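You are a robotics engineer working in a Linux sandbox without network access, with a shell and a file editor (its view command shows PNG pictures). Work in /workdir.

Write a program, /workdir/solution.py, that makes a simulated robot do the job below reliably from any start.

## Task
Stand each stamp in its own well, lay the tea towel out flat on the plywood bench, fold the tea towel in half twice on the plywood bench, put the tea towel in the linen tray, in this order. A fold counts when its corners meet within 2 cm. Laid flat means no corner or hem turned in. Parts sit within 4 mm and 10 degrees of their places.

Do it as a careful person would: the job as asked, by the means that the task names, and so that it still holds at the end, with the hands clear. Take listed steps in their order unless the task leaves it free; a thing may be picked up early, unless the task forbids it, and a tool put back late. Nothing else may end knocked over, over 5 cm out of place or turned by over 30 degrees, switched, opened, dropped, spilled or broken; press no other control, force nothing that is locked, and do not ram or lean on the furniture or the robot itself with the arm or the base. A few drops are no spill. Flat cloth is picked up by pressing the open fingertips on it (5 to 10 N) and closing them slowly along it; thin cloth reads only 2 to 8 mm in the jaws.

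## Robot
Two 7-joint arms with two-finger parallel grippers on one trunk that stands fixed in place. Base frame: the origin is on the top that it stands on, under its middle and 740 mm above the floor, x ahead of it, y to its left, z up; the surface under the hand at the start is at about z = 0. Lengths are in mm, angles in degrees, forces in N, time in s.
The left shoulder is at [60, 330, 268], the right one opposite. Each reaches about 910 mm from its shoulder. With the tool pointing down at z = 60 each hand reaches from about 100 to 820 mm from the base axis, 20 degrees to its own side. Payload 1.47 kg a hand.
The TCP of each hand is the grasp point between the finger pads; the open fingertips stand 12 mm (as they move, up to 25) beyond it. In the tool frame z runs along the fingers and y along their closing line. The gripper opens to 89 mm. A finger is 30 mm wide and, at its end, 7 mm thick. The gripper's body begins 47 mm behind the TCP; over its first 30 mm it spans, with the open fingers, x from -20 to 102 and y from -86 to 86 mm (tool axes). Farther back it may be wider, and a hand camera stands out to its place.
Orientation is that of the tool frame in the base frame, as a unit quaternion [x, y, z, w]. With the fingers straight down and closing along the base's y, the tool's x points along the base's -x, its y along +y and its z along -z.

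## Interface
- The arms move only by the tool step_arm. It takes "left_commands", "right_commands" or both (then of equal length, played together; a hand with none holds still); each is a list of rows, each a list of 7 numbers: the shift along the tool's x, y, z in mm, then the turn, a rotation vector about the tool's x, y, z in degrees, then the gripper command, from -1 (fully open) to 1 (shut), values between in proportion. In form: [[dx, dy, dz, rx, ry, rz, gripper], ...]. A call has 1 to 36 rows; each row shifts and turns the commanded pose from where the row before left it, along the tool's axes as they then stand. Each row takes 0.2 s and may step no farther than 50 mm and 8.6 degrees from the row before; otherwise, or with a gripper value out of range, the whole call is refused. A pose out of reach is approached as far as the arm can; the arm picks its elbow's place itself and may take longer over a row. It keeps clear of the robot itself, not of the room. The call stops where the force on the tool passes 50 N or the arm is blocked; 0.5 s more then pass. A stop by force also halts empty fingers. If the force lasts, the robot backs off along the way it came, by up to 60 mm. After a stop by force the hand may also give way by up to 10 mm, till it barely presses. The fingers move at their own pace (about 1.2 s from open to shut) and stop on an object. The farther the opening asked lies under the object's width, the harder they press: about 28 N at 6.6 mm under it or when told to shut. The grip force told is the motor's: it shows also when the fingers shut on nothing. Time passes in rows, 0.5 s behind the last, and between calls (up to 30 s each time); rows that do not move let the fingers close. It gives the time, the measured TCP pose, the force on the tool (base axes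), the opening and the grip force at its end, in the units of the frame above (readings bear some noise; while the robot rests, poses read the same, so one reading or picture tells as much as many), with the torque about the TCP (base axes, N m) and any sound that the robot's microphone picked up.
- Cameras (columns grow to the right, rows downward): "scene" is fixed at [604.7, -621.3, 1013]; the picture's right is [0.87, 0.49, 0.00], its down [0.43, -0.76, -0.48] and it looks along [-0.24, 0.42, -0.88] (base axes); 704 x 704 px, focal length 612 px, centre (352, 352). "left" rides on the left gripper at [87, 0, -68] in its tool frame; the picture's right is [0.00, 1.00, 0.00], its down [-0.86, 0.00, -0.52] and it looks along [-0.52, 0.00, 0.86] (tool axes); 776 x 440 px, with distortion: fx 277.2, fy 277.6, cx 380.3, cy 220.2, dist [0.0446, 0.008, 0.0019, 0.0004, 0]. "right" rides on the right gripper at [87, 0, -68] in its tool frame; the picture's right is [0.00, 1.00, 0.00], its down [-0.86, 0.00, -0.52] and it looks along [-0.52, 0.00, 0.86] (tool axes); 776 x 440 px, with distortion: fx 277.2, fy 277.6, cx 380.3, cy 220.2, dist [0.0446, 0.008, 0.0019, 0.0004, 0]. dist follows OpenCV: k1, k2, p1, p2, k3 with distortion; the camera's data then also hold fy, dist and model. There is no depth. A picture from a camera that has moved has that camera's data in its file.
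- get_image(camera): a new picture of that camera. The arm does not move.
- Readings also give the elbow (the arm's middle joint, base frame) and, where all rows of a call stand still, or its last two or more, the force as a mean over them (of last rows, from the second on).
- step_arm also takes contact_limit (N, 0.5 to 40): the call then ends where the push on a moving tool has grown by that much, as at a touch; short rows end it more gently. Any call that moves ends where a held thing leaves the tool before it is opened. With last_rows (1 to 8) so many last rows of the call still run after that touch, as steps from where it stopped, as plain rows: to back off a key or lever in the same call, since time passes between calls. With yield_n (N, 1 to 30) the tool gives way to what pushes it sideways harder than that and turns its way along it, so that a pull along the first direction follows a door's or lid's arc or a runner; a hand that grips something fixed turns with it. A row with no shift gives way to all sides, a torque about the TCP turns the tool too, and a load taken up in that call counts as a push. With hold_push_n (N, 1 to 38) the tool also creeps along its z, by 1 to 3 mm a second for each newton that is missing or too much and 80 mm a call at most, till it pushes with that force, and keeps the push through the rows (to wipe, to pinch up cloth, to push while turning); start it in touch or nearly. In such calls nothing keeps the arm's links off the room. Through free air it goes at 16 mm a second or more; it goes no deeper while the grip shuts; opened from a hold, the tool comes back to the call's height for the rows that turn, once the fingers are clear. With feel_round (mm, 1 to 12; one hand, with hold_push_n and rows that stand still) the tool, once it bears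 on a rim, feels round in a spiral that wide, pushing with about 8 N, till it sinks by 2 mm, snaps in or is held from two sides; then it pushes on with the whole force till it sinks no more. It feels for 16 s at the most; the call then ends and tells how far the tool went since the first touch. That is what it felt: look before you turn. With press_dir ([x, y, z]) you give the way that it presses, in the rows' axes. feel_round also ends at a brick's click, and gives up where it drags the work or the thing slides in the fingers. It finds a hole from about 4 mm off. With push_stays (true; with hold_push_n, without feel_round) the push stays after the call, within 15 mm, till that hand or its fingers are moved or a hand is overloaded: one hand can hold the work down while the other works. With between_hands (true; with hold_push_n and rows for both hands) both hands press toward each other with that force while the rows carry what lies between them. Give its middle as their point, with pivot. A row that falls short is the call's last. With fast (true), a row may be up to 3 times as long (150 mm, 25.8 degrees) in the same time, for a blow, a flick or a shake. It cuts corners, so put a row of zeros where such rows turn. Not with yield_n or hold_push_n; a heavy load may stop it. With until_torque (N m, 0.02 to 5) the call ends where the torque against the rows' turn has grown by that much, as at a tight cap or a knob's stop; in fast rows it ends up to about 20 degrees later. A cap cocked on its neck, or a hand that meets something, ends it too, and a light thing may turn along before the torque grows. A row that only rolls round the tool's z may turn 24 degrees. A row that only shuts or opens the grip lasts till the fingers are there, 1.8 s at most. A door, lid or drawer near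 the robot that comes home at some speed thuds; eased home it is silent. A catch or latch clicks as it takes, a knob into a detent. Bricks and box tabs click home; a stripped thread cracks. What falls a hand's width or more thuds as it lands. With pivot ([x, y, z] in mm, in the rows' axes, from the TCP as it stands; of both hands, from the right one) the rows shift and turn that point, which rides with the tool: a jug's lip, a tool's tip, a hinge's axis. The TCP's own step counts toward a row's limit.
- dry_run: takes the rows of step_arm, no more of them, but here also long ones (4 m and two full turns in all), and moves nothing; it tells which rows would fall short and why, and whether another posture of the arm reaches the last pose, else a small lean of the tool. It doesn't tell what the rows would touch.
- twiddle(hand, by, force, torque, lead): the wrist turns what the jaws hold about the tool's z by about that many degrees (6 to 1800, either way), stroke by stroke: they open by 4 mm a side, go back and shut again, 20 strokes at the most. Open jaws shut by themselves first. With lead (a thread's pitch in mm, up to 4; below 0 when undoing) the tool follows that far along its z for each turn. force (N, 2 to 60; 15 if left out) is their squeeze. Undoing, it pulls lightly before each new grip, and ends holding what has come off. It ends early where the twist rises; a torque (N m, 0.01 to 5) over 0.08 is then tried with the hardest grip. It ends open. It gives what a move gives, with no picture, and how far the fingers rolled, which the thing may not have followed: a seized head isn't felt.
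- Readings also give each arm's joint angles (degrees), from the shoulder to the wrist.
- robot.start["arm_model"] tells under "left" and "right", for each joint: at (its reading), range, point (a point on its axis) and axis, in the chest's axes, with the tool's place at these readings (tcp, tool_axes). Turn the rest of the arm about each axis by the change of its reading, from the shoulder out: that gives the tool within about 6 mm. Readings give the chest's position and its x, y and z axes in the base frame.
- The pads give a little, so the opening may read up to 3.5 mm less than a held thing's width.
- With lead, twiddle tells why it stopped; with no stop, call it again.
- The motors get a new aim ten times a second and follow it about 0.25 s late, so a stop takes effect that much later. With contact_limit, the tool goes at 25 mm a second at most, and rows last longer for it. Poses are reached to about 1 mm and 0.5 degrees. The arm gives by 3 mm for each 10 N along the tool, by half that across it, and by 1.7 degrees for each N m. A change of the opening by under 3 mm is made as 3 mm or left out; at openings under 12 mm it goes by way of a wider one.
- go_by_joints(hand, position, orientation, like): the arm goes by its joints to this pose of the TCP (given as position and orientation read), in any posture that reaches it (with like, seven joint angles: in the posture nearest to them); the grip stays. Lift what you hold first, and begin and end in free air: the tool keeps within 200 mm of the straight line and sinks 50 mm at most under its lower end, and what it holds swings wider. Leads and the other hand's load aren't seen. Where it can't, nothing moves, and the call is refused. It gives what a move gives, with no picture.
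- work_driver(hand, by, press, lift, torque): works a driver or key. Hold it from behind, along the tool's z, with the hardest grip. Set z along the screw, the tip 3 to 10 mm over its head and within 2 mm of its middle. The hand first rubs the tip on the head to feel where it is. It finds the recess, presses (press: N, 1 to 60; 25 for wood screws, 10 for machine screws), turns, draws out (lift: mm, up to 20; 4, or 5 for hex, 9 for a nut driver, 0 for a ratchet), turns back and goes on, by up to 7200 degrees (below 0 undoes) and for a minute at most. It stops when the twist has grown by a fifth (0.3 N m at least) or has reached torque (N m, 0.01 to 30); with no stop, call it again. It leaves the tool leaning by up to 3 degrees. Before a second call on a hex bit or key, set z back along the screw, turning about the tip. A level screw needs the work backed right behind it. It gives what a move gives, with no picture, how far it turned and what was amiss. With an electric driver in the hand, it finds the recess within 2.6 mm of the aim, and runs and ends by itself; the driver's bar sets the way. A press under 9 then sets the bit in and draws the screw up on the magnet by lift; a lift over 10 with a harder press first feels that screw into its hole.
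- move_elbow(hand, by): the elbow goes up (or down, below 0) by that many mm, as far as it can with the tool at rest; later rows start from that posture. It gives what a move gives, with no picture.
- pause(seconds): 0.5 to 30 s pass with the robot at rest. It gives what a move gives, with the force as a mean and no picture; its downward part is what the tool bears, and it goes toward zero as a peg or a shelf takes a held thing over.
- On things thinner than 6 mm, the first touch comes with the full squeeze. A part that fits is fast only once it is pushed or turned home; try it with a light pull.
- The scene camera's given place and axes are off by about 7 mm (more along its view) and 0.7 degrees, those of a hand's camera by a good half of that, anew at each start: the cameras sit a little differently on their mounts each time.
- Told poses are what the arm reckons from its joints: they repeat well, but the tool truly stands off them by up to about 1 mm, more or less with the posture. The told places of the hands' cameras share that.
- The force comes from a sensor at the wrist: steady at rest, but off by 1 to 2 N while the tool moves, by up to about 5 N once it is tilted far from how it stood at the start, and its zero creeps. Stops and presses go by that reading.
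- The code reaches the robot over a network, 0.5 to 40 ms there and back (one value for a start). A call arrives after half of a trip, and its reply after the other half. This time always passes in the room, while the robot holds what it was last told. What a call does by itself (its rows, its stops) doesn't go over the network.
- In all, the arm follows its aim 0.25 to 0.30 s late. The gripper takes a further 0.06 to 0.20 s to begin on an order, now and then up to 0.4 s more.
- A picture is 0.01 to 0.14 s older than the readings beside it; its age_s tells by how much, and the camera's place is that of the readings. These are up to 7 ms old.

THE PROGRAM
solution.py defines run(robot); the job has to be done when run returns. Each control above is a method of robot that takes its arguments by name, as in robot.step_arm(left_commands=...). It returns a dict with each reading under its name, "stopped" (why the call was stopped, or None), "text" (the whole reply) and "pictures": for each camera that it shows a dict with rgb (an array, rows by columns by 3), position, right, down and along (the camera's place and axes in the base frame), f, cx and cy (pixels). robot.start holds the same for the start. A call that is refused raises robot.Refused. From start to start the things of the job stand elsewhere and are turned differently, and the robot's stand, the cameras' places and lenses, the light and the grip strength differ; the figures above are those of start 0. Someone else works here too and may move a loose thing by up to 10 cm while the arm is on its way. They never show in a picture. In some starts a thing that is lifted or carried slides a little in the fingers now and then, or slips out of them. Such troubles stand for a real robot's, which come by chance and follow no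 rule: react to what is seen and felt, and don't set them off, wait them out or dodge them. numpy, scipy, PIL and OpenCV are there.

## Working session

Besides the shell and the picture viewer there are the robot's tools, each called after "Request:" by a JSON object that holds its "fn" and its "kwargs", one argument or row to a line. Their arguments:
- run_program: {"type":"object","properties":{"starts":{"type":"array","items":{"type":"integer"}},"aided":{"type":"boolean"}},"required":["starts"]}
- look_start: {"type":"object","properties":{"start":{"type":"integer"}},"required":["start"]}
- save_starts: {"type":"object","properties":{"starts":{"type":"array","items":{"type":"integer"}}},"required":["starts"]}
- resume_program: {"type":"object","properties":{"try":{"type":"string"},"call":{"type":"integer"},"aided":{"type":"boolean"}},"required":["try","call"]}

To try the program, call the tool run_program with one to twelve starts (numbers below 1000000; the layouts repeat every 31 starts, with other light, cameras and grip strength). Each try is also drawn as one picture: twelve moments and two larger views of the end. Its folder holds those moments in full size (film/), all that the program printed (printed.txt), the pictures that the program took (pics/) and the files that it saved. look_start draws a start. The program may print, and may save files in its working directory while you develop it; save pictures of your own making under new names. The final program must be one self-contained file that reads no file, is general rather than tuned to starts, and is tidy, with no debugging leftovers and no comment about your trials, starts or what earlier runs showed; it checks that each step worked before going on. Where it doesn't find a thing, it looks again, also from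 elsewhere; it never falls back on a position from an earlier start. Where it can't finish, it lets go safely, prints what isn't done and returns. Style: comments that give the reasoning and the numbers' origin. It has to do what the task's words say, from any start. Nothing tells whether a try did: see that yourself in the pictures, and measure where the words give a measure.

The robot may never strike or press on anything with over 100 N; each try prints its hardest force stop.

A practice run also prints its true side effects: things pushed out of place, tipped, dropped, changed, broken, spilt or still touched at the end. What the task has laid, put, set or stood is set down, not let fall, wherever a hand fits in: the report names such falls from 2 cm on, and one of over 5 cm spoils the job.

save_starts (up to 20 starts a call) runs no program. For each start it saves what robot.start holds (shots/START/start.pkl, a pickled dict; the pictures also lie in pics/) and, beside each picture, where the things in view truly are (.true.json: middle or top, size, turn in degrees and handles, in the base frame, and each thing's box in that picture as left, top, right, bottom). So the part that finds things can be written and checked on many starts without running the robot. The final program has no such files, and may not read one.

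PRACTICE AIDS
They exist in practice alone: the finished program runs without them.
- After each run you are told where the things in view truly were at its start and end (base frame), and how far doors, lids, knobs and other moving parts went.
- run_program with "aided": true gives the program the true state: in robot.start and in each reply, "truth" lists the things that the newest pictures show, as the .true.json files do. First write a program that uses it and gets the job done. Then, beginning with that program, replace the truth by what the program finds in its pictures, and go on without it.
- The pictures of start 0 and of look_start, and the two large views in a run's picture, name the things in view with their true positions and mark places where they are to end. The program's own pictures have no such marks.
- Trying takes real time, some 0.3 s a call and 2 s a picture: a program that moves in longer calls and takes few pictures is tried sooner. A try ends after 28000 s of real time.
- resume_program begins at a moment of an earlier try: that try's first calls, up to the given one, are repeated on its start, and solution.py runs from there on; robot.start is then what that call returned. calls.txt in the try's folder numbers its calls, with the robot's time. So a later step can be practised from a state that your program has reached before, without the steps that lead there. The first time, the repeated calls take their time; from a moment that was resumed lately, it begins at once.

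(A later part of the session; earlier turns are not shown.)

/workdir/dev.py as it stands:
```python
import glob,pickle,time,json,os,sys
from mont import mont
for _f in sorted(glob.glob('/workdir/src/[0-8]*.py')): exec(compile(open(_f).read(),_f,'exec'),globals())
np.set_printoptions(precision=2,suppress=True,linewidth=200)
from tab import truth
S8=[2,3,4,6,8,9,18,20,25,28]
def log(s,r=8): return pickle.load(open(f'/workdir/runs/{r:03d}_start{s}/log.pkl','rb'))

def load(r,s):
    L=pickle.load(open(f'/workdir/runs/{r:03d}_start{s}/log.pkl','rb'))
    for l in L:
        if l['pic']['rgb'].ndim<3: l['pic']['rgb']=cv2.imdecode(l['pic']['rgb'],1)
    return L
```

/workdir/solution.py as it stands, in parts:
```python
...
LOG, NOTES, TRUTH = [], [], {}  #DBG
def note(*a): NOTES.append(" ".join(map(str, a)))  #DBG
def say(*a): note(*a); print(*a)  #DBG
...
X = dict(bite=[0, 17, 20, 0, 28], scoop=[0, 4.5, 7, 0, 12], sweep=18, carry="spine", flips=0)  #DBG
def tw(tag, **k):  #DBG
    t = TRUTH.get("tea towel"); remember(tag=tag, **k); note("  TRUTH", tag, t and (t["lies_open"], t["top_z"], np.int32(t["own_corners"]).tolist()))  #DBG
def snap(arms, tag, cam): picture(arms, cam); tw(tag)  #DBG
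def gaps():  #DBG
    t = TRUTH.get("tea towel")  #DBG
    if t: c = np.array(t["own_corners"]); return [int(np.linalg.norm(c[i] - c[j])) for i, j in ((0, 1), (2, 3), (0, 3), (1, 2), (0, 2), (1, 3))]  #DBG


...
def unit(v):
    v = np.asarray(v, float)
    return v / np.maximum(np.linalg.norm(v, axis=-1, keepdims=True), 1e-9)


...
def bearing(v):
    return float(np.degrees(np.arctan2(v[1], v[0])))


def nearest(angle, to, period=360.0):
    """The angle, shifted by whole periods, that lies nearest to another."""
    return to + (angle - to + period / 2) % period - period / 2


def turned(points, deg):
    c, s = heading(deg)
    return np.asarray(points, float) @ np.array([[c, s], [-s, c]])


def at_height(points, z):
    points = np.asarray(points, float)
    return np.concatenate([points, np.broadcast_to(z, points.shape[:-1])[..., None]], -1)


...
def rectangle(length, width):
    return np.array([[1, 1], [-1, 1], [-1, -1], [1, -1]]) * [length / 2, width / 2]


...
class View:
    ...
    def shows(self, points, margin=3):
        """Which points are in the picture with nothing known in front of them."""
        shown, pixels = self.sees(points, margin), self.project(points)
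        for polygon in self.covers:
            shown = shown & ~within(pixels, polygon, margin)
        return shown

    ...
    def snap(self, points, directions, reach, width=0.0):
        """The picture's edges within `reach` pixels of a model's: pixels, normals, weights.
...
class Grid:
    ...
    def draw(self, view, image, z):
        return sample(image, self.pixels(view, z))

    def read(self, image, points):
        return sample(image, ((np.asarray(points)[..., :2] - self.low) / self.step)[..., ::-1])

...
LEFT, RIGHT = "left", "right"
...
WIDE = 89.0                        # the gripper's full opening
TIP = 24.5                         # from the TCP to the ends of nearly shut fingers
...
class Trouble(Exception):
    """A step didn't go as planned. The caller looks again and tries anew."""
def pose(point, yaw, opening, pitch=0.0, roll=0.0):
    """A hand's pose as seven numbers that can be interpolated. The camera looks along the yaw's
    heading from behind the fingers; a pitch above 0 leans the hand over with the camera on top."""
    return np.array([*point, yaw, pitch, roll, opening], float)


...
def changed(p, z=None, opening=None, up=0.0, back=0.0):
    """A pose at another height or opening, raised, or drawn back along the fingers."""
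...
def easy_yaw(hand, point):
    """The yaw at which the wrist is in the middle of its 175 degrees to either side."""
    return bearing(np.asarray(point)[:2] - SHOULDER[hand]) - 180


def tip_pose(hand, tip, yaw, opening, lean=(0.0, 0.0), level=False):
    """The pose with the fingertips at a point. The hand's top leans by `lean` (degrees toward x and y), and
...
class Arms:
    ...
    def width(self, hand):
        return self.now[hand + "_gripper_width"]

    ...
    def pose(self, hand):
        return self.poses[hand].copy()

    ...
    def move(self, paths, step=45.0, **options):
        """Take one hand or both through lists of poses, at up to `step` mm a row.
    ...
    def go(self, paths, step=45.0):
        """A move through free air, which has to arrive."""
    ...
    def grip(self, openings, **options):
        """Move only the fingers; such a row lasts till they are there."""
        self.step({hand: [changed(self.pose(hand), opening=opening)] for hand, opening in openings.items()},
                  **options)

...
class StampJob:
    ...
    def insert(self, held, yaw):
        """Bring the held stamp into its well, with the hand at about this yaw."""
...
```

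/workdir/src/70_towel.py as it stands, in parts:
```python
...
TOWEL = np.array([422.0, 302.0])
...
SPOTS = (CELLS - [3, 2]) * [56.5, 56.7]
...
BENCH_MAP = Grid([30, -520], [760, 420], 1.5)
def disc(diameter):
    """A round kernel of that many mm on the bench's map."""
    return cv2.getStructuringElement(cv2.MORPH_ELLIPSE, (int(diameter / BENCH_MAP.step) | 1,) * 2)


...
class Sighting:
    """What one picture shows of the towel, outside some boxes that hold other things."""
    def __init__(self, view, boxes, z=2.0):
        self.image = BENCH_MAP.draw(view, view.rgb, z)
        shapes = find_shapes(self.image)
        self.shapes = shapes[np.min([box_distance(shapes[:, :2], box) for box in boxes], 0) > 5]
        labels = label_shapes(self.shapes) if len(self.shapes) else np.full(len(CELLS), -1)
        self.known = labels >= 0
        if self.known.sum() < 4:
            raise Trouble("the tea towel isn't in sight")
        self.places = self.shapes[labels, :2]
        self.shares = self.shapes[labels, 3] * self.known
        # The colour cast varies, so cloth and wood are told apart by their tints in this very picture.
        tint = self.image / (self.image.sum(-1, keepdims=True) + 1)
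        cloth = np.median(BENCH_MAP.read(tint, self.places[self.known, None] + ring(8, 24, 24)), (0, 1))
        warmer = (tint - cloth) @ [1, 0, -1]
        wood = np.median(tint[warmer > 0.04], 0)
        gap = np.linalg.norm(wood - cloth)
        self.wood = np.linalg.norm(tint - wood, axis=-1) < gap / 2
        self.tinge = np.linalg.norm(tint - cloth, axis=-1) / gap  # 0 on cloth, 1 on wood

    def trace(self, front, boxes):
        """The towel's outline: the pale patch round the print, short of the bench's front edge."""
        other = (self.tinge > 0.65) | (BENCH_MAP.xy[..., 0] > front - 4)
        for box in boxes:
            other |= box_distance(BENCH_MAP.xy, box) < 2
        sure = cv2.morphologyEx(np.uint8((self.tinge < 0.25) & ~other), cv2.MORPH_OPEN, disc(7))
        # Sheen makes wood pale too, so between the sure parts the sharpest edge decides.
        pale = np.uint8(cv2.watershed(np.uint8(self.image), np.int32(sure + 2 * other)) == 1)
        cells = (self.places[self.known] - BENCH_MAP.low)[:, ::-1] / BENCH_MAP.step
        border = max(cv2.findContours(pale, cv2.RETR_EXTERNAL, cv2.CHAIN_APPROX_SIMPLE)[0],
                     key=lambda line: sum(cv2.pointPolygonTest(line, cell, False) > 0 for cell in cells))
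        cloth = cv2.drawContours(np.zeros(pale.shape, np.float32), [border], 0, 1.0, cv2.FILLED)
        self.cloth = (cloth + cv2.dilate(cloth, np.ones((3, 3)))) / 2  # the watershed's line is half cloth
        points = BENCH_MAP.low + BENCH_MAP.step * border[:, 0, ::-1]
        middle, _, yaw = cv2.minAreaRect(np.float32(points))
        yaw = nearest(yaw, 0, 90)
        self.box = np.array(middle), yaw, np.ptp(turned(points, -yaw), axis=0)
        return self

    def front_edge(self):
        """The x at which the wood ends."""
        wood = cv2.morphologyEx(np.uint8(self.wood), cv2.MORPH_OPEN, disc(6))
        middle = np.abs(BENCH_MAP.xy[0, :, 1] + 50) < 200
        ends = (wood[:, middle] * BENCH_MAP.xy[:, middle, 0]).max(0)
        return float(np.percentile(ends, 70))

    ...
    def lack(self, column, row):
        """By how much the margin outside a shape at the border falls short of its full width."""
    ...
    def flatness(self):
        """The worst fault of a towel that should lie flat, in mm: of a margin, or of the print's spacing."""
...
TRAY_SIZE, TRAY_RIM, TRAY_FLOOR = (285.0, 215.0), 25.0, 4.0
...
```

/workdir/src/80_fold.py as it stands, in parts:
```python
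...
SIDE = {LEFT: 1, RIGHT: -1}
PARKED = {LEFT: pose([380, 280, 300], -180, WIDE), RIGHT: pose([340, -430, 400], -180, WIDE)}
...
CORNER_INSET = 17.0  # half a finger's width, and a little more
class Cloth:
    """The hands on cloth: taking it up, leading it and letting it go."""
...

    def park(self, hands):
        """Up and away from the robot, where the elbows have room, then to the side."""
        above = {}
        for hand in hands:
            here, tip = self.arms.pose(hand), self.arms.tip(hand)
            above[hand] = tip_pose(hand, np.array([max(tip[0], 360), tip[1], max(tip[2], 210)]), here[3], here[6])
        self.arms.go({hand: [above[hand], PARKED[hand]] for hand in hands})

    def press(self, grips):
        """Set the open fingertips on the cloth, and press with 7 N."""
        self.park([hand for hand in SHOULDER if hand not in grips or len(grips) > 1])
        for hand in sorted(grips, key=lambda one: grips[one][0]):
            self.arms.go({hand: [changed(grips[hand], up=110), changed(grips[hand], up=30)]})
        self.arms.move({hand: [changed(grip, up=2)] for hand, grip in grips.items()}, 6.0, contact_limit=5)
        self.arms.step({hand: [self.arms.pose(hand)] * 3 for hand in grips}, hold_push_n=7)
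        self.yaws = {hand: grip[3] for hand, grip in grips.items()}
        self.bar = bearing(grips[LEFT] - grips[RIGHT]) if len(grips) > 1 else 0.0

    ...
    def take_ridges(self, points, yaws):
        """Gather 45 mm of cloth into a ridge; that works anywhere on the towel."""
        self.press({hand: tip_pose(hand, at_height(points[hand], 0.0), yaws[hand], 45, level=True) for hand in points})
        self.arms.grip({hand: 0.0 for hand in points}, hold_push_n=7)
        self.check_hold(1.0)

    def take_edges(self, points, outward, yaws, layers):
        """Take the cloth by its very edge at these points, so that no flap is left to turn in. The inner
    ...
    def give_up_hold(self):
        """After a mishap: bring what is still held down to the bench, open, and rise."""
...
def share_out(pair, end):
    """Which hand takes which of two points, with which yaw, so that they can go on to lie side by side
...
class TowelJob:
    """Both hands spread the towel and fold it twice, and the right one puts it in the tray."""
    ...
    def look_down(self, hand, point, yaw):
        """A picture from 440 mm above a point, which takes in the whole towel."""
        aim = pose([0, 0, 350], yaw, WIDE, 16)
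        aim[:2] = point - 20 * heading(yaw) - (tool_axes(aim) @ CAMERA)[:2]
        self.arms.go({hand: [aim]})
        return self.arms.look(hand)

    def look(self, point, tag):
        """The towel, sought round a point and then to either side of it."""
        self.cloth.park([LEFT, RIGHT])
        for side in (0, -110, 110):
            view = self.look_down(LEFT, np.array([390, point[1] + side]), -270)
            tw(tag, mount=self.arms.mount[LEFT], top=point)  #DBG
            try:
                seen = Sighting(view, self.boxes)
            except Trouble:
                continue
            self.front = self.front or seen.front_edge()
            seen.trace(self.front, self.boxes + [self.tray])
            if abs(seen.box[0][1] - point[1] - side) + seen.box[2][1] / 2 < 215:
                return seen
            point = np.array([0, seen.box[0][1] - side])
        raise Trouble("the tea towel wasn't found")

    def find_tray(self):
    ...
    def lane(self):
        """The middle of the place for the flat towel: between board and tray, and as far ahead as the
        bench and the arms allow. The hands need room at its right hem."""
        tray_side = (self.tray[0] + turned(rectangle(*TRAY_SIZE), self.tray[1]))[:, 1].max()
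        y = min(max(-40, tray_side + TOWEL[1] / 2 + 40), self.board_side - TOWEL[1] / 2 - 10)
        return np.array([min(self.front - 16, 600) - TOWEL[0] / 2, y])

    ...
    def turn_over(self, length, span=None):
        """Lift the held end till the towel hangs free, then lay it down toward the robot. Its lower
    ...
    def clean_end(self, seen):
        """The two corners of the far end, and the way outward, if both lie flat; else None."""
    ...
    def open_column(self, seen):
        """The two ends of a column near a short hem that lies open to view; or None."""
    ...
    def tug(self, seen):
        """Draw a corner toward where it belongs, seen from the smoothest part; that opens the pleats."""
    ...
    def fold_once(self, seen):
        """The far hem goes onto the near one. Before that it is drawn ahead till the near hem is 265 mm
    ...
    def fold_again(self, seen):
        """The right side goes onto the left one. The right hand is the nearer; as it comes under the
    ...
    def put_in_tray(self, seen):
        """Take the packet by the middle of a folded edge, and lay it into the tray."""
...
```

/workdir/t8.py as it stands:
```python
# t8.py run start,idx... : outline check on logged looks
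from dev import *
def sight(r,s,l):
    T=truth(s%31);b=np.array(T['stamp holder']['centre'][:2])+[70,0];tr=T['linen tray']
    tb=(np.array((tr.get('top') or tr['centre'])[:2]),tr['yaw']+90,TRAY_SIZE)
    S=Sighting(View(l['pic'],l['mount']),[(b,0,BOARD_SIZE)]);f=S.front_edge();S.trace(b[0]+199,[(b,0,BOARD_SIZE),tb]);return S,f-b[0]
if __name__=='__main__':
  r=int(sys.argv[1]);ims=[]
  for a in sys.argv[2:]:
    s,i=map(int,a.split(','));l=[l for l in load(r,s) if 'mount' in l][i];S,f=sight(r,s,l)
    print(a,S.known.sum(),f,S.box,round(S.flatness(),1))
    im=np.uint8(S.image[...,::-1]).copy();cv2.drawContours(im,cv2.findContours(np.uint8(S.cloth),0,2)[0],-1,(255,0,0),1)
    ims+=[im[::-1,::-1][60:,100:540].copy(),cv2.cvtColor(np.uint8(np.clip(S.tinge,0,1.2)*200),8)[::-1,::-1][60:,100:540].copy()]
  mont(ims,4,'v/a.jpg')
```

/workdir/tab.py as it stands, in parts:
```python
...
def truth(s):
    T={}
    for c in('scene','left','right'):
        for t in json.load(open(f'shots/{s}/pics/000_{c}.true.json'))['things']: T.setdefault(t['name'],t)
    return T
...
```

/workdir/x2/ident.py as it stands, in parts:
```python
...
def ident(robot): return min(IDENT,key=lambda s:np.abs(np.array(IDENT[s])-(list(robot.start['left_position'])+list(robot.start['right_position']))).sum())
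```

```bash
cd /workdir && python3 - <<'E'
import re
p='src/70_towel.py';s=open(p).read()
s=s.replace("""        self.image = BENCH_MAP.draw(view, view.rgb, z)
        shapes =""","""        self.image = BENCH_MAP.draw(view, view.rgb, z)
        self.hidden = ~view.shows(at_height(BENCH_MAP.xy, z))
        shapes =""")
s=s.replace("""        other = (self.tinge > 0.65) | (BENCH_MAP.xy[..., 0] > front - 4)
""","""        light = self.image.max(-1)
        other = self.hidden | (self.tinge > 0.65) | (BENCH_MAP.xy[..., 0] > front - 4)
        other |= light < 0.45 * np.median(light[self.wood])
""")
s=s.replace("""        self.box = np.array(middle), yaw, np.ptp(turned(points, -yaw), axis=0)
""","""        self.box = np.array(middle), yaw, np.ptp(turned(points, -yaw), axis=0)
        self.whole = not (self.hidden & (cv2.dilate(cloth, disc(12)) > 0)).any()
""")
open(p,'w').write(s)
p='src/80_fold.py';s=open(p).read()
s=s.replace("""        for hand in sorted(grips, key=lambda one: grips[one][0]):
            self.arms.go({hand: [changed(grips[hand], up=110), changed(grips[hand], up=30)]})
""","""        for hand in sorted(grips, key=lambda one: grips[one][0]):
            self.arms.go({hand: self.way_up(hand, grips[hand])[::-1]})
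""")
s=s.replace("""    def park(self, hands):
        \"\"\"Up and away from the robot, where the elbows have room, then to the side.\"\"\"
        above = {}
        for hand in hands:
            here, tip = self.arms.pose(hand), self.arms.tip(hand)
            above[hand] = tip_pose(hand, np.array([max(tip[0], 360), tip[1], max(tip[2], 210)]), here[3], here[6])
        self.arms.go({hand: [above[hand], PARKED[hand]] for hand in hands})
""","""    @staticmethod
    def way_up(hand, start):
        \"\"\"Poses that lead off the cloth, then up and away from the robot, where the elbows have room.\"\"\"
        x, y, z = changed(start, back=-TIP)[:3]
        return [changed(start, up=30 * (z < 30))] + [
            tip_pose(hand, np.array([max(x, ahead), y, max(z, height)]), start[3], start[6])
            for ahead, height in ((200, 90), (360, 190))]

    def park(self, hands):
        hands = [hand for hand in hands if np.abs(self.arms.pose(hand) - PARKED[hand]).max() > 10]
        if hands:
            self.arms.go({hand: self.way_up(hand, self.arms.pose(hand)) + [PARKED[hand]] for hand in hands})
""")
s=s.replace("pose([0, 0, 350], yaw, WIDE, 16)","pose([0, 0, 390], yaw, WIDE, 16)").replace("from 440 mm","from 480 mm")
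s=s.replace("""        for side in (0, -110, 110):
            view = self.look_down(LEFT, np.array([390, point[1] + side]), -270)
            tw(tag, mount=self.arms.mount[LEFT], top=point)  #DBG
            try:
                seen = Sighting(view, self.boxes)
            except Trouble:
                continue
            self.front = self.front or seen.front_edge()
            seen.trace(self.front, self.boxes + [self.tray])
            if abs(seen.box[0][1] - point[1] - side) + seen.box[2][1] / 2 < 215:
                return seen
            point = np.array([0, seen.box[0][1] - side])
        raise Trouble("the tea towel wasn't found")
""","""        seen, y = None, point[1]
        for step in (-150, 300, -150, 0):
            view = self.look_down(LEFT, np.array([390, np.clip(y, -230, 130)]), -270)
            tw(tag, mount=self.arms.mount[LEFT], top=point)  #DBG
            try:
                seen = Sighting(view, self.boxes)
            except Trouble:
                y += step
                continue
            self.front = self.front or seen.front_edge()
            if seen.trace(self.front, self.boxes + [self.tray]).whole or abs(seen.box[0][1] - y) < 15:
                break
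            y = seen.box[0][1]
        if seen is None:
            raise Trouble("the tea towel wasn't found")
        return seen
""")
open(p,'w').write(s)
E
cat > x2/e3.py <<'E'

GRIPS=dict(P26=(30,-4,0),P34=(38,-4,0),P42=(46,-4,0),R28=(28,4,0),R36=(36,4,0),R44=(44,4,0),D36=(36,12,1),DP46=(46,-3,1))
RELS=dict(a=(26,18,6),b=(36,45,3),c=(30,0,6))
def e_take(self,points,outward,yaws,layers):
    w,tail,diag=GRIPS[X['g']];grips={}
    for hand in points:
        p,o,yaw=points[hand],outward,yaws[hand]
        if diag and len(points)>1:
            side=unit(p-points[LEFT if hand==RIGHT else RIGHT]);p=p+CORNER_INSET*side;o=unit(outward+side)
            yaw=nearest(bearing(o)+90,easy_yaw(hand,p)-SIDE[hand]*20,180)
        lean=np.degrees(layers*1.8/w)*o*(tail<0)
        grips[hand]=tip_pose(hand,at_height(p-o*(tail+w/2),0.0),yaw,w,lean,level=True)
    self.press(grips)
    self.arms.grip({hand:0.0 for hand in points},hold_push_n=7)
    note("EXP grip",X['g'],X['r'],[self.arms.width(h) for h in points])
    self.check_hold(1.0)
    return (w+tail)*(0.7 if diag else 1)
def e_let_go(self,outward):
    w,sweep,z=RELS[X['r']];hands=list(self.yaws)
    note("EXP laid",[self.arms.width(h) for h in hands],[np.int32(self.arms.tip(h)).tolist() for h in hands])
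    snap(self.arms,"laid",hands[0])
    if z<6 and np.any(outward): self.arms.move({h:[changed(self.arms.pose(h),up=z-6)] for h in hands})
    self.arms.grip({hand:w for hand in hands});paths={}
    for hand in hands:
        aside=self.arms.pose(hand)+[*sweep*outward,0,0,0,0,0]
        if sweep>30: aside=tip_pose(hand,self.arms.tip(hand)+[*sweep*outward,0],aside[3],w) if self.arms.tip(hand)[0]<220 else aside
        paths[hand]=[aside,changed(aside,back=40)]
    self.arms.move(paths,10.0);snap(self.arms,"open",hands[0]);self.yaws={}
Cloth.take_edges=e_take;Cloth.let_go=e_let_go
def e_run(self):
    self.find_tray();point=np.array([400.0,-80.0]);todo=list(X['seq']);X['g'],X['r']='R44','c'
    for n in range(16):
        try:
            seen=self.look(point,"S");lane,t=self.lane(),TRUTH.get("tea towel")
            note("EXP seen",round(seen.flatness(),1),t and (t["lies_open"],gaps()),[round(seen.lack(a,b),1) for a in (0,6) for b in (0,4)])
            if len(todo)<4 and seen.flatness()<15 or not todo: break
            end,(pair,cell)=self.clean_end(seen),self.open_column(seen)
            if end:
                X['g'],X['r']=todo.pop(0).split('.')
                points,yaws=share_out(end[0],lane-[TOWEL[0]/2,0])
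                self.turn_over(TOWEL[0]-self.cloth.take_edges(points,end[1],yaws,1))
            elif pair:
                note("EXP dirty");X['r']='c'
                self.cloth.take_ridges(*share_out(pair,lane-[150,0]))
                self.turn_over(TOWEL[0]/2+abs(SPOTS[cell,0])-15,280)
            else:
                note("EXP tug");X['r']='c';self.tug(seen);point=seen.box[0];continue
            point=lane
        except Trouble as trouble:
            note("EXP trouble",str(trouble)[:80]);self.cloth.give_up_hold()
    if seen.flatness()>40: return
    try:
        X['g'],X['r']=X['f'][0].split('.');self.fold_once(seen)
        seen=self.look(self.lane(),"F1");say("EXP F1",np.int32(seen.box[2]),gaps())
        X['g'],X['r']=X['f'][1].split('.');self.fold_again(seen)
        seen=self.look(self.lane(),"F2");say("EXP F2",np.int32(seen.box[2]),gaps())
        X['g'],X['r']=X['f'][2].split('.');self.put_in_tray(seen)
        self.cloth.park([LEFT,RIGHT]);self.look_down(RIGHT,self.tray[0],-90);tw("T",top=self.tray[0]);say("EXP T",gaps())
    except Trouble as trouble:
        say("EXP trouble",str(trouble)[:80]);snap(self.arms,"trouble","scene");self.cloth.give_up_hold()
TowelJob.run=e_run
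def check_hold(self,least):
    snap(self.arms,"pinched",list(self.yaws)[0])
    if min(self.arms.width(h) for h in self.yaws)<least: raise Trouble("no hold")
Cloth.check_hold=check_hold
E
python3 - <<'E'
import random,subprocess
random.seed(1)
G="P26 P34 P42 R28 R36 R44 D36 DP46".split()
L=[0,1,5,18,22,26,30,16,15,7,17,23];V={}
for i,l in enumerate(L):
    g=G[i%8:]+G[:i%8]
    V[l]=dict(seq=[a+'.'+'abc'[(i+j)%3] for j,a in enumerate(g)],f=[['R36.a','P34.a','P42.b'][i%3],['P42.a','R44.b','P42.b','R44.a'][i%4],'P42.c'])
open('/workdir/solution.py','w').write(subprocess.getoutput('cat /workdir/src/*.py /workdir/x2/ident.py /workdir/x2/e3.py')+'\nVAR=%r\n'%V)
E
python3 -m py_compile solution.py; python3 t8.py 14 18,-2 0,-2; ls x2; python3 - <<'E'
import sys; sys.path.insert(0,'/workdir')
from dev import *
for s in [0,1,5,18,22,26,30,16,15,7,17,23]:
    T=truth(s);b=np.array(T['stamp holder']['centre'][:2])+[70,0];tr=T['linen tray'];c=np.array((tr.get('top') or tr['centre'])[:2])
    ts=(c+turned(rectangle(*TRAY_SIZE),tr['yaw']+90))[:,1].max()
    st=min((t.get('centre') or t['top'])[1] for n,t in T.items() if n.endswith(' stamp'))
    print(s,b,int(ts),int(b[1]-160),int(st-45),int(min(b[1]-160,st-45)-ts))
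E
```

```text
18,-2 25 200.5 (array([316.13, -36.76]), -0.41219329833984375, array([339.8, 343.2])) inf
0,-2 32 197.75 (array([329.9 , -51.91]), -0.8466720581054688, array([367.46, 332.56])) inf
cloth.py
e1.py
e2.py
e3.py
ident.py
0 [406. 305.] -274 145 116 390
1 [456. 355.] -201 195 160 361
5 [406. 305.] -279 145 164 424
18 [356. 355.] -244 195 154 398
22 [456. 355.] -242 195 155 397
26 [406. 305.] -309 145 106 415
30 [456. 305.] -283 145 70 353
16 [456. 255.] -306 95 63 369
15 [456. 255.] -320 95 38 358
7 [456. 205.] -371 45 12 383
17 [456. 205.] -374 45 -1 373
23 [406. 205.] -352 45 6 358
```

Request:
{"fn": "run_program", "kwargs": {
  "starts": [0,1,5,18,22,26,30,16,15,7,17,23],
  "aided": true
}}

```text
start 0: the program ran to its end; ended at 659 s after 274 calls; force stops 0; side effects: none; picture: runs/015_start0/film.png
truly, at the start (base frame, mm): round stamp middle [555.0, 492.0, 13.0], turned -3.0 degrees; square stamp middle [431.0, 268.0, 35.0], turned 16.0 degrees; triangle stamp middle [526.0, 335.0, 35.0], turned 90.0 degrees; hexagon stamp middle [458.0, 161.0, 26.0], turned 83.0 degrees; oblong stamp middle [484.0, 322.0, 35.0], turned 167.0 degrees; oval stamp middle [491.0, 250.0, 35.0], turned -142.0 degrees; diamond stamp middle [548.0, 260.0, 35.0], turned 2.0 degrees; pentagon stamp middle [474.0, 449.0, 26.0], turned -82.0 degrees; tea towel middle [419.0, -66.0, 10.0], its own corners [[573.0, -75.0, 1.0], [534.0, 15.0, 29.0], [273.0, -16.0, 1.0], [298.0, -122.0, 1.0]], 41% lying open; plywood bench top [186.0, -40.0, 0.0], turned 90.0 degrees; linen tray top [386.0, -426.0, 4.0], turned 111.0 degrees; stamp board middle [406.0, 305.0, 5.0], turned 90.0 degrees; stamp holder middle [336.0, 305.0, 18.0], turned 90.0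 degrees
truly, at the end (base frame, mm): round stamp middle [555.0, 492.0, 13.0], turned -3.0 degrees; square stamp middle [431.0, 268.0, 35.0], turned 16.0 degrees; triangle stamp middle [526.0, 335.0, 35.0], turned 90.0 degrees; hexagon stamp middle [457.0, 162.0, 26.0], turned 79.0 degrees; oblong stamp middle [484.0, 322.0, 35.0], turned 167.0 degrees; oval stamp middle [491.0, 250.0, 35.0], turned -142.0 degrees; diamond stamp middle [548.0, 260.0, 35.0], turned 2.0 degrees; pentagon stamp middle [474.0, 449.0, 26.0], turned -82.0 degrees; tea towel middle [414.0, -23.0, 4.0], its own corners [[244.0, -140.0, 22.0], [587.0, -197.0, 1.0], [614.0, 70.0, -26.0], [298.0, 150.0, 9.0]], 80% lying open; plywood bench top [186.0, -40.0, 0.0], turned 90.0 degrees; linen tray top [386.0, -426.0, 4.0], turned 111.0 degrees; stamp holder middle [336.0, 305.0, 18.0], turned 90.0 degrees; stamp board middle [406.0, 305.0, 5.0], turned 90.0 degrees; linen tray middle [386.0, -426.0, 13.0], turned 111.0 degrees

start 1: the program ran to its end; ended at 752 s after 301 calls; force stops 0; side effects: none; picture: runs/015_start1/film.png
truly, at the start (base frame, mm): round stamp middle [518.0, 496.0, 26.0], turned 115.0 degrees; square stamp middle [490.0, 279.0, 35.0], turned 107.0 degrees; triangle stamp middle [576.0, 385.0, 35.0], turned 90.0 degrees; hexagon stamp middle [581.0, 265.0, 35.0], turned 90.0 degrees; oblong stamp middle [505.0, 363.0, 35.0], turned 14.0 degrees; oval stamp middle [557.0, 205.0, 26.0], turned -67.0 degrees; diamond stamp middle [581.0, 325.0, 35.0], turned 90.0 degrees; pentagon stamp middle [483.0, 435.0, 35.0], turned -127.0 degrees; tea towel middle [384.0, 16.0, 12.0], its own corners [[527.0, 66.0, 1.0], [458.0, 139.0, 35.0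], [224.0, 19.0, 1.0], [292.0, -79.0, 1.0]], 40% lying open; plywood bench top [236.0, 10.0, 0.0], turned 90.0 degrees; linen tray top [459.0, -359.0, 4.0], turned 115.0 degrees; stamp holder middle [386.0, 355.0, 18.0], turned 90.0 degrees; stamp board middle [456.0, 355.0, 5.0], turned 90.0 degrees
truly, at the end (base frame, mm): round stamp middle [518.0, 496.0, 26.0], turned 115.0 degrees; square stamp middle [490.0, 279.0, 35.0], turned 107.0 degrees; triangle stamp middle [576.0, 385.0, 35.0], turned 90.0 degrees; hexagon stamp middle [581.0, 265.0, 35.0], turned 90.0 degrees; oblong stamp middle [505.0, 363.0, 35.0], turned 14.0 degrees; oval stamp middle [557.0, 205.0, 26.0], turned -67.0 degrees; diamond stamp middle [581.0, 325.0, 35.0], turned 90.0 degrees; pentagon stamp middle [483.0, 435.0, 35.0], turned -127.0 degrees; tea towel middle [336.0, 86.0, 7.0], its own corners [[246.0, 181.0, 1.0], [258.0, 158.0, 22.0], [322.0, 163.0, 17.0], [243.0, 135.0, 8.0]], 26% lying open; plywood bench top [236.0, 10.0, 0.0], turned 90.0 degrees; linen tray top [459.0, -359.0, 4.0], turned 115.0 degrees; stamp holder middle [386.0, 355.0, 18.0], turned 90.0 degrees; stamp board middle [456.0, 355.0, 5.0], turned 90.0 degrees
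EXP F1 [218 339] [69, 54, 290, 291, 328, 262]
EXP trouble the left arm fell short

start 5: the program ran to its end; ended at 636 s after 269 calls; force stops 0; side effects: none; picture: runs/015_start5/film.png
truly, at the start (base frame, mm): round stamp middle [561.0, 356.0, 35.0], turned 11.0 degrees; square stamp middle [461.0, 275.0, 35.0], turned 90.0 degrees; triangle stamp middle [439.0, 337.0, 35.0], turned -145.0 degrees; hexagon stamp middle [531.0, 215.0, 35.0], turned 90.0 degrees; oblong stamp middle [443.0, 382.0, 35.0], turned -92.0 degrees; oval stamp middle [483.0, 209.0, 35.0], turned -147.0 degrees; diamond stamp middle [531.0, 275.0, 35.0], turned 90.0 degrees; pentagon stamp middle [413.0, 486.0, 11.0], turned 14.0 degrees; tea towel middle [413.0, -81.0, 12.0], its own corners [[562.0, -60.0, 1.0], [517.0, 16.0, 30.0], [260.0, -38.0, 1.0], [300.0, -143.0, 1.0]], 42% lying open; linen tray top [386.0, -414.0, 4.0], turned 78.0 degrees; stamp board middle [406.0, 305.0, 5.0], turned 90.0 degrees; stamp holder middle [336.0, 305.0, 18.0], turned 90.0 degrees; linen tray middle [386.0, -414.0, 13.0], turned 78.0 degrees
truly, at the end (base frame, mm): round stamp middle [561.0, 356.0, 35.0], turned 11.0 degrees; square stamp middle [461.0, 275.0, 35.0], turned 90.0 degrees; triangle stamp middle [439.0, 337.0, 35.0], turned -145.0 degrees; hexagon stamp middle [531.0, 215.0, 35.0], turned 90.0 degrees; oblong stamp middle [443.0, 382.0, 35.0], turned -92.0 degrees; oval stamp middle [483.0, 209.0, 35.0], turned -147.0 degrees; diamond stamp middle [531.0, 275.0, 35.0], turned 90.0 degrees; pentagon stamp middle [413.0, 486.0, 11.0], turned 14.0 degrees; tea towel middle [391.0, -33.0, 1.0], its own corners [[610.0, 133.0, 0.0], [192.0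, 102.0, 19.0], [185.0, -193.0, 15.0], [610.0, -174.0, -2.0]], 100% lying open; plywood bench top [186.0, -40.0, 0.0], turned 90.0 degrees; linen tray top [386.0, -414.0, 4.0], turned 78.0 degrees; linen tray middle [386.0, -414.0, 13.0], turned 78.0 degrees

start 18: the program ran to its end; ended at 863 s after 351 calls; force stops 0; side effects: none; picture: runs/015_start18/film.png
truly, at the start (base frame, mm): round stamp middle [497.0, 478.0, 35.0], turned -24.0 degrees; square stamp middle [417.0, 257.0, 35.0], turned -81.0 degrees; triangle stamp middle [476.0, 385.0, 35.0], turned 90.0 degrees; hexagon stamp middle [497.0, 199.0, 26.0], turned 132.0 degrees; oblong stamp middle [406.0, 374.0, 35.0], turned 170.0 degrees; oval stamp middle [397.0, 210.0, 26.0], turned 91.0 degrees; diamond stamp middle [476.0, 287.0, 35.0], turned -119.0 degrees; pentagon stamp middle [409.0, 447.0, 35.0], turned 90.0 degrees; tea towel middle [305.0, -7.0, 13.0], its own corners [[455.0, -4.0, 1.0], [418.0, 79.0, 29.0], [155.0, 42.0, 1.0], [188.0, -67.0, 1.0]], 40% lying open; plywood bench top [136.0, 10.0, 0.0], turned 90.0 degrees; linen tray top [315.0, -377.0, 4.0], turned 101.0 degrees; stamp holder middle [286.0, 355.0, 18.0], turned 90.0 degrees; stamp board middle [356.0, 355.0, 5.0], turned 90.0 degrees
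truly, at the end (base frame, mm): round stamp middle [497.0, 478.0, 35.0], turned -24.0 degrees; square stamp middle [417.0, 257.0, 35.0], turned -81.0 degrees; triangle stamp middle [476.0, 385.0, 35.0], turned 90.0 degrees; hexagon stamp middle [497.0, 199.0, 26.0], turned 132.0 degrees; oblong stamp middle [406.0, 374.0, 35.0], turned 170.0 degrees; oval stamp middle [397.0, 210.0, 26.0], turned 91.0 degrees; diamond stamp middle [476.0, 287.0, 35.0], turned -119.0 degrees; pentagon stamp middle [409.0, 447.0, 35.0], turned 90.0 degrees; tea towel middle [368.0, 11.0, 8.0], its own corners [[275.0, 116.0, 5.0], [341.0, 78.0, 4.0], [331.0, 113.0, 19.0], [361.0, -111.0, 1.0]], 27% lying open; plywood bench top [136.0, 10.0, 0.0], turned 90.0 degrees; linen tray top [315.0, -377.0, 4.0], turned 101.0 degrees; linen tray middle [315.0, -377.0, 13.0], turned 101.0 degrees; stamp board middle [356.0, 355.0, 5.0], turned 90.0 degrees; stamp holder middle [286.0, 355.0, 18.0], turned 90.0 degrees
EXP F1 [205 340] [79, 76, 300, 298, 339, 274]
EXP F2 [277 403] [76, 226, 242, 39, 57, 190]
EXP trouble no hold

start 22: the program ran to its end; ended at 603 s after 254 calls; force stops 0; side effects: none; picture: runs/015_start22/film.png
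truly, at the start (base frame, mm): round stamp middle [581.0, 445.0, 35.0], turned 90.0 degrees; square stamp middle [516.0, 307.0, 35.0], turned -120.0 degrees; triangle stamp middle [576.0, 385.0, 35.0], turned 90.0 degrees; hexagon stamp middle [581.0, 265.0, 35.0], turned 90.0 degrees; oblong stamp middle [484.0, 420.0, 35.0], turned 46.0 degrees; oval stamp middle [545.0, 204.0, 11.0], turned -47.0 degrees; diamond stamp middle [589.0, 200.0, 26.0], turned -133.0 degrees; pentagon stamp middle [508.0, 543.0, 11.0], turned 2.0 degrees; tea towel middle [377.0, -24.0, 10.0], its own corners [[529.0, -21.0, 1.0], [486.0, 59.0, 30.0], [228.0, 20.0, 1.0], [261.0, -89.0, 1.0]], 42% lying open; linen tray top [410.0, -373.0, 4.0], turned 80.0 degrees; stamp holder middle [386.0, 355.0, 18.0], turned 90.0 degrees; stamp board middle [456.0, 355.0, 5.0], turned 90.0 degrees
truly, at the end (base frame, mm): round stamp middle [581.0, 445.0, 35.0], turned 90.0 degrees; square stamp middle [516.0, 307.0, 35.0], turned -120.0 degrees; triangle stamp middle [576.0, 385.0, 35.0], turned 90.0 degrees; hexagon stamp middle [581.0, 265.0, 35.0], turned 90.0 degrees; oblong stamp middle [484.0, 420.0, 35.0], turned 46.0 degrees; oval stamp middle [545.0, 204.0, 11.0], turned -47.0 degrees; diamond stamp middle [589.0, 200.0, 26.0], turned -133.0 degrees; pentagon stamp middle [508.0, 543.0, 11.0], turned 2.0 degrees; tea towel middle [365.0, 53.0, 7.0], its own corners [[282.0, 149.0, 9.0], [304.0, 112.0, 13.0], [351.0, 145.0, 14.0], [289.0, 125.0, 14.0]], 26% lying open; plywood bench top [236.0, 10.0, 0.0], turned 90.0 degrees; linen tray top [410.0, -373.0, 4.0], turned 80.0 degrees; linen tray middle [410.0, -373.0, 13.0], turned 80.0 degrees; stamp holder middle [386.0, 355.0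, 18.0], turned 90.0 degrees; stamp board middle [456.0, 355.0, 5.0], turned 90.0 degrees
EXP F1 [218 331] [43, 33, 305, 288, 317, 279]
EXP F2 [433 354] [43, 65, 25, 57, 69, 19]
EXP trouble no hold

start 26: the program ran to its end; ended at 531 s after 247 calls; force stops 0; side effects: none; picture: runs/015_start26/film.png
truly, at the start (base frame, mm): round stamp middle [558.0, 509.0, 13.0], turned 35.0 degrees; square stamp middle [424.0, 255.0, 35.0], turned -14.0 degrees; triangle stamp middle [552.0, 355.0, 35.0], turned 91.0 degrees; hexagon stamp middle [531.0, 215.0, 35.0], turned 90.0 degrees; oblong stamp middle [431.0, 322.0, 35.0], turned 4.0 degrees; oval stamp middle [451.0, 208.0, 35.0], turned 92.0 degrees; diamond stamp middle [544.0, 151.0, 26.0], turned -143.0 degrees; pentagon stamp middle [452.0, 379.0, 35.0], turned -146.0 degrees; tea towel middle [377.0, -91.0, 10.0], its own corners [[528.0, -85.0, 1.0], [484.0, -12.0, 29.0], [226.0, -45.0, 1.0], [260.0, -155.0, 1.0]], 42% lying open; plywood bench top [186.0, -40.0, 0.0], turned 90.0 degrees; linen tray top [357.0, -434.0, 4.0], turned 97.0 degrees; stamp board middle [406.0, 305.0, 5.0], turned 90.0 degrees; stamp holder middle [336.0, 305.0, 18.0], turned 90.0 degrees
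truly, at the end (base frame, mm): round stamp middle [558.0, 509.0, 13.0], turned 35.0 degrees; square stamp middle [424.0, 255.0, 35.0], turned -14.0 degrees; triangle stamp middle [552.0, 355.0, 35.0], turned 91.0 degrees; hexagon stamp middle [531.0, 215.0, 35.0], turned 90.0 degrees; oblong stamp middle [431.0, 322.0, 35.0], turned 4.0 degrees; oval stamp middle [451.0, 208.0, 35.0], turned 92.0 degrees; diamond stamp middle [544.0, 151.0, 26.0], turned -143.0 degrees; pentagon stamp middle [452.0, 379.0, 35.0], turned -146.0 degrees; tea towel middle [312.0, -49.0, 8.0], its own corners [[164.0, -163.0, 1.0], [475.0, -208.0, 1.0], [466.0, 78.0, 7.0], [243.0, 42.0, 10.0]], 60% lying open; plywood bench top [186.0, -40.0, 0.0], turned 90.0 degrees; linen tray top [340.0, -455.0, 4.0], turned 96.0 degrees; linen tray middle [340.0, -455.0, 13.0], turned 96.0 degrees

start 30: the program ran to its end; ended at 615 s after 274 calls; force stops 0; side effects: none; picture: runs/015_start30/film.png
truly, at the start (base frame, mm): round stamp middle [549.0, 384.0, 35.0], turned 105.0 degrees; square stamp middle [478.0, 261.0, 35.0], turned -155.0 degrees; triangle stamp middle [576.0, 335.0, 35.0], turned 90.0 degrees; hexagon stamp middle [546.0, 115.0, 13.0], turned -14.0 degrees; oblong stamp middle [513.0, 323.0, 35.0], turned -170.0 degrees; oval stamp middle [471.0, 164.0, 26.0], turned 77.0 degrees; diamond stamp middle [579.0, 251.0, 35.0], turned 57.0 degrees; pentagon stamp middle [491.0, 381.0, 35.0], turned 63.0 degrees; tea towel middle [392.0, -80.0, 11.0], its own corners [[541.0, -60.0, 1.0], [494.0, 16.0, 29.0], [239.0, -47.0, 1.0], [283.0, -151.0, 1.0]], 42% lying open; plywood bench top [236.0, -40.0, 0.0], turned 90.0 degrees; linen tray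 top [447.0, -416.0, 4.0], turned 101.0 degrees; stamp holder middle [386.0, 305.0, 18.0], turned 90.0 degrees; stamp board middle [456.0, 305.0, 5.0], turned 90.0 degrees
truly, at the end (base frame, mm): round stamp middle [549.0, 384.0, 35.0], turned 105.0 degrees; square stamp middle [478.0, 261.0, 35.0], turned -155.0 degrees; triangle stamp middle [576.0, 335.0, 35.0], turned 90.0 degrees; hexagon stamp middle [534.0, 121.0, 13.0], turned -53.0 degrees; oblong stamp middle [513.0, 323.0, 35.0], turned -170.0 degrees; oval stamp middle [471.0, 164.0, 26.0], turned 77.0 degrees; diamond stamp middle [579.0, 251.0, 35.0], turned 57.0 degrees; pentagon stamp middle [491.0, 381.0, 35.0], turned 63.0 degrees; tea towel middle [375.0, -134.0, 1.0], its own corners [[189.0, 70.0, 6.0], [615.0, -31.0, 1.0], [548.0, -313.0, 28.0], [144.0, -223.0, 12.0]], 100% lying open; plywood bench top [236.0, -40.0, 0.0], turned 90.0 degrees; linen tray top [465.0, -418.0, 4.0], turned 89.0 degrees; linen tray middle [465.0, -418.0, 13.0], turned 89.0 degrees; stamp board middle [456.0, 305.0, 5.0], turned 90.0 degrees; stamp holder middle [386.0, 305.0, 18.0], turned 90.0 degrees

start 16: the program ran to its end; ended at 639 s after 268 calls; force stops 0; side effects: none; picture: runs/015_start16/film.png
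truly, at the start (base frame, mm): round stamp middle [499.0, 248.0, 35.0], turned 170.0 degrees; square stamp middle [487.0, 167.0, 35.0], turned -49.0 degrees; triangle stamp middle [543.0, 445.0, 26.0], turned -36.0 degrees; hexagon stamp middle [585.0, 133.0, 35.0], turned 12.0 degrees; oblong stamp middle [565.0, 283.0, 35.0], turned -105.0 degrees; oval stamp middle [528.0, 108.0, 26.0], turned 132.0 degrees; diamond stamp middle [581.0, 225.0, 35.0], turned 90.0 degrees; pentagon stamp middle [503.0, 295.0, 35.0], turned 175.0 degrees; tea towel middle [391.0, -99.0, 12.0], its own corners [[552.0, -70.0, 1.0], [483.0, 11.0, 35.0], [230.0, -67.0, 1.0], [286.0, -173.0, 1.0]], 41% lying open; plywood bench top [236.0, -90.0, 0.0], turned 90.0 degrees; linen tray top [458.0, -445.0, 4.0], turned 104.0 degrees; stamp holder middle [386.0, 255.0, 18.0], turned 90.0 degrees; stamp board middle [456.0, 255.0, 5.0], turned 90.0 degrees
truly, at the end (base frame, mm): round stamp middle [499.0, 248.0, 35.0], turned 170.0 degrees; square stamp middle [487.0, 167.0, 35.0], turned -49.0 degrees; triangle stamp middle [543.0, 445.0, 26.0], turned -36.0 degrees; hexagon stamp middle [585.0, 133.0, 35.0], turned 12.0 degrees; oblong stamp middle [565.0, 283.0, 35.0], turned -105.0 degrees; oval stamp middle [518.0, 113.0, 26.0], turned 117.0 degrees; diamond stamp middle [581.0, 225.0, 35.0], turned 90.0 degrees; pentagon stamp middle [503.0, 295.0, 35.0], turned 175.0 degrees; tea towel middle [345.0, -74.0, 6.0], its own corners [[506.0, 130.0, 10.0], [119.0, -14.0, 7.0], [180.0, -236.0, 13.0], [529.0, -171.0, 6.0]], 84% lying open; plywood bench top [236.0, -90.0, 0.0], turned 90.0 degrees; linen tray top [458.0, -445.0, 4.0], turned 104.0 degrees; stamp holder middle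 [386.0, 255.0, 18.0], turned 90.0 degrees; stamp board middle [456.0, 255.0, 5.0], turned 90.0 degrees; linen tray middle [458.0, -445.0, 13.0], turned 104.0 degrees

start 15: the program ran to its end; ended at 678 s after 277 calls; force stops 0; side effects: none; picture: runs/015_start15/film.png
truly, at the start (base frame, mm): round stamp middle [594.0, 451.0, 13.0], turned 2.0 degrees; square stamp middle [491.0, 213.0, 35.0], turned 67.0 degrees; triangle stamp middle [496.0, 295.0, 35.0], turned 7.0 degrees; hexagon stamp middle [581.0, 165.0, 35.0], turned 90.0 degrees; oblong stamp middle [490.0, 396.0, 26.0], turned 101.0 degrees; oval stamp middle [553.0, 83.0, 11.0], turned 83.0 degrees; diamond stamp middle [581.0, 225.0, 35.0], turned 90.0 degrees; pentagon stamp middle [558.0, 310.0, 35.0], turned -45.0 degrees; tea towel middle [460.0, -93.0, 10.0], its own corners [[611.0, -100.0, 1.0], [576.0, -7.0, 31.0], [314.0, -38.0, 1.0], [340.0, -149.0, 1.0]], 41% lying open; plywood bench top [236.0, -90.0, 0.0], turned 90.0 degrees; linen tray top [441.0, -463.0, 4.0], turned 106.0 degrees; stamp holder middle [386.0, 255.0, 18.0], turned 90.0 degrees; stamp board middle [456.0, 255.0, 5.0], turned 90.0 degrees
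truly, at the end (base frame, mm): round stamp middle [594.0, 451.0, 13.0], turned 2.0 degrees; square stamp middle [491.0, 213.0, 35.0], turned 67.0 degrees; triangle stamp middle [496.0, 295.0, 35.0], turned 7.0 degrees; hexagon stamp middle [581.0, 165.0, 35.0], turned 90.0 degrees; oblong stamp middle [490.0, 396.0, 26.0], turned 101.0 degrees; oval stamp middle [553.0, 83.0, 11.0], turned 82.0 degrees; diamond stamp middle [581.0, 225.0, 35.0], turned 90.0 degrees; pentagon stamp middle [558.0, 310.0, 35.0], turned -45.0 degrees; tea towel middle [321.0, -128.0, 3.0], its own corners [[533.0, -291.0, 2.0], [194.0, -240.0, 2.0], [220.0, 21.0, 8.0], [512.0, 18.0, 1.0]], 82% lying open; plywood bench top [236.0, -90.0, 0.0], turned 90.0 degrees; linen tray top [441.0, -463.0, 4.0], turned 106.0 degrees; linen tray middle [441.0, -463.0, 13.0], turned 106.0 degrees; stamp holder middle [386.0, 255.0, 18.0], turned 90.0 degrees; stamp board middle [456.0, 255.0, 5.0], turned 90.0 degrees

start 7: the program ran to its end; ended at 659 s after 269 calls; force stops 0; side effects: none; picture: runs/015_start7/film.png
truly, at the start (base frame, mm): round stamp middle [562.0, 399.0, 13.0], turned 62.0 degrees; square stamp middle [515.0, 110.0, 35.0], turned -85.0 degrees; triangle stamp middle [576.0, 235.0, 35.0], turned 90.0 degrees; hexagon stamp middle [581.0, 115.0, 35.0], turned 90.0 degrees; oblong stamp middle [525.0, 234.0, 35.0], turned -130.0 degrees; oval stamp middle [511.0, 57.0, 26.0], turned 104.0 degrees; diamond stamp middle [581.0, 175.0, 35.0], turned 90.0 degrees; pentagon stamp middle [509.0, 297.0, 35.0], turned 90.0 degrees; tea towel middle [373.0, -159.0, 12.0], its own corners [[527.0, -160.0, 1.0], [484.0, -75.0, 29.0], [223.0, -107.0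, 1.0], [256.0, -214.0, 1.0]], 41% lying open; plywood bench top [236.0, -140.0, 0.0], turned 90.0 degrees; linen tray top [483.0, -491.0, 4.0], turned 95.0 degrees; stamp holder middle [386.0, 205.0, 18.0], turned 90.0 degrees; stamp board middle [456.0, 205.0, 5.0], turned 90.0 degrees; linen tray middle [483.0, -491.0, 13.0], turned 95.0 degrees
truly, at the end (base frame, mm): round stamp middle [562.0, 399.0, 13.0], turned 62.0 degrees; square stamp middle [515.0, 110.0, 35.0], turned -85.0 degrees; triangle stamp middle [576.0, 235.0, 35.0], turned 90.0 degrees; hexagon stamp middle [581.0, 115.0, 35.0], turned 90.0 degrees; oblong stamp middle [525.0, 234.0, 35.0], turned -130.0 degrees; oval stamp middle [511.0, 57.0, 26.0], turned 104.0 degrees; diamond stamp middle [581.0, 175.0, 35.0], turned 90.0 degrees; pentagon stamp middle [509.0, 297.0, 35.0], turned 90.0 degrees; tea towel middle [364.0, -128.0, 3.0], its own corners [[310.0, -313.0, 15.0], [292.0, -268.0, 22.0], [254.0, 28.0, 13.0], [251.0, -25.0, 31.0]], 51% lying open; plywood bench top [236.0, -140.0, 0.0], turned 90.0 degrees; linen tray top [483.0, -491.0, 4.0], turned 95.0 degrees; stamp holder middle [386.0, 205.0, 18.0], turned 90.0 degrees; stamp board middle [456.0, 205.0, 5.0], turned 90.0 degrees; linen tray middle [483.0, -491.0, 13.0], turned 95.0 degrees
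EXP trouble stopped in row 18 (left hand): the arm was blocked (forearm on something outside

start 17: the program ran to its end; ended at 682 s after 280 calls; force stops 0; side effects: none; picture: runs/015_start17/film.png
truly, at the start (base frame, mm): round stamp middle [558.0, 288.0, 35.0], turned 86.0 degrees; square stamp middle [580.0, 96.0, 35.0], turned 111.0 degrees; triangle stamp middle [576.0, 235.0, 35.0], turned 90.0 degrees; hexagon stamp middle [523.0, 44.0, 26.0], turned 26.0 degrees; oblong stamp middle [511.0, 240.0, 35.0], turned 90.0 degrees; oval stamp middle [522.0, 111.0, 35.0], turned 0.0 degrees; diamond stamp middle [567.0, 179.0, 35.0], turned -60.0 degrees; pentagon stamp middle [511.0, 285.0, 35.0], turned 89.0 degrees; tea towel middle [395.0, -147.0, 11.0], its own corners [[545.0, -127.0, 1.0], [492.0, -44.0, 37.0], [242.0, -115.0, 1.0], [285.0, -222.0, 1.0]], 41% lying open; plywood bench top [236.0, -140.0, 0.0], turned 90.0 degrees; linen tray top [437.0, -484.0, 4.0], turned 89.0 degrees; stamp holder middle [386.0, 205.0, 18.0], turned 90.0 degrees; stamp board middle [456.0, 205.0, 5.0], turned 90.0 degrees
truly, at the end (base frame, mm): round stamp middle [558.0, 288.0, 35.0], turned 86.0 degrees; square stamp middle [580.0, 96.0, 35.0], turned 111.0 degrees; triangle stamp middle [576.0, 235.0, 35.0], turned 90.0 degrees; hexagon stamp middle [518.0, 52.0, 26.0], turned 18.0 degrees; oblong stamp middle [511.0, 240.0, 35.0], turned 90.0 degrees; oval stamp middle [522.0, 111.0, 35.0], turned 0.0 degrees; diamond stamp middle [567.0, 179.0, 35.0], turned -60.0 degrees; pentagon stamp middle [511.0, 285.0, 35.0], turned 89.0 degrees; tea towel middle [250.0, -95.0, 7.0], its own corners [[128.0, -262.0, 23.0],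 [428.0, -178.0, 1.0], [430.0, -6.0, 19.0], [135.0, 4.0, 1.0]], 61% lying open; plywood bench top [236.0, -140.0, 0.0], turned 90.0 degrees; linen tray top [437.0, -484.0, 4.0], turned 89.0 degrees; stamp holder middle [386.0, 205.0, 18.0], turned 90.0 degrees; stamp board middle [456.0, 205.0, 5.0], turned 90.0 degrees; linen tray middle [437.0, -484.0, 13.0], turned 89.0 degrees

start 23: the program ran to its end; ended at 661 s after 271 calls; force stops 0; side effects: printed towel is still touched; picture: runs/015_start23/film.png
truly, at the start (base frame, mm): round stamp middle [554.0, 322.0, 35.0], turned 136.0 degrees; square stamp middle [470.0, 164.0, 35.0], turned -173.0 degrees; triangle stamp middle [526.0, 235.0, 35.0], turned 90.0 degrees; hexagon stamp middle [531.0, 115.0, 35.0], turned 90.0 degrees; oblong stamp middle [504.0, 277.0, 35.0], turned -96.0 degrees; oval stamp middle [534.0, 51.0, 26.0], turned 98.0 degrees; diamond stamp middle [424.0, 58.0, 26.0], turned -109.0 degrees; pentagon stamp middle [453.0, 285.0, 35.0], turned 7.0 degrees; tea towel middle [336.0, -171.0, 12.0], its own corners [[497.0, -185.0, 1.0], [451.0, -94.0, 35.0], [189.0, -92.0, 1.0], [213.0, -217.0, 1.0]], 41% lying open; plywood bench top [186.0, -140.0, 0.0], turned 90.0 degrees; linen tray top [358.0, -465.0, 4.0], turned 92.0 degrees; stamp holder middle [336.0, 205.0, 18.0], turned 90.0 degrees; stamp board middle [406.0, 205.0, 5.0], turned 90.0 degrees; linen tray middle [358.0, -465.0, 13.0], turned 92.0 degrees
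truly, at the end (base frame, mm): round stamp middle [554.0, 322.0, 35.0], turned 136.0 degrees; square stamp middle [470.0, 164.0, 35.0], turned -173.0 degrees; triangle stamp middle [526.0, 235.0, 35.0], turned 90.0 degrees; hexagon stamp middle [531.0, 115.0, 35.0], turned 90.0 degrees; oblong stamp middle [504.0, 277.0, 35.0], turned -96.0 degrees; oval stamp middle [534.0, 51.0, 26.0], turned 98.0 degrees; diamond stamp middle [424.0, 58.0, 26.0], turned -109.0 degrees; pentagon stamp middle [453.0, 285.0, 35.0], turned 7.0 degrees; tea towel middle [327.0, -100.0, 10.0], its own corners [[307.0, -192.0, 2.0], [513.0, -187.0, 1.0], [486.0, 29.0, 1.0], [197.0, 0.0, 5.0]], 53% lying open; plywood bench top [186.0, -140.0, 0.0], turned 90.0 degrees; linen tray top [358.0, -465.0, 4.0], turned 92.0 degrees; stamp holder middle [336.0, 205.0, 18.0], turned 90.0 degrees; stamp board middle [406.0, 205.0, 5.0], turned 90.0 degrees; linen tray middle [358.0, -465.0, 13.0], turned 92.0 degrees
```

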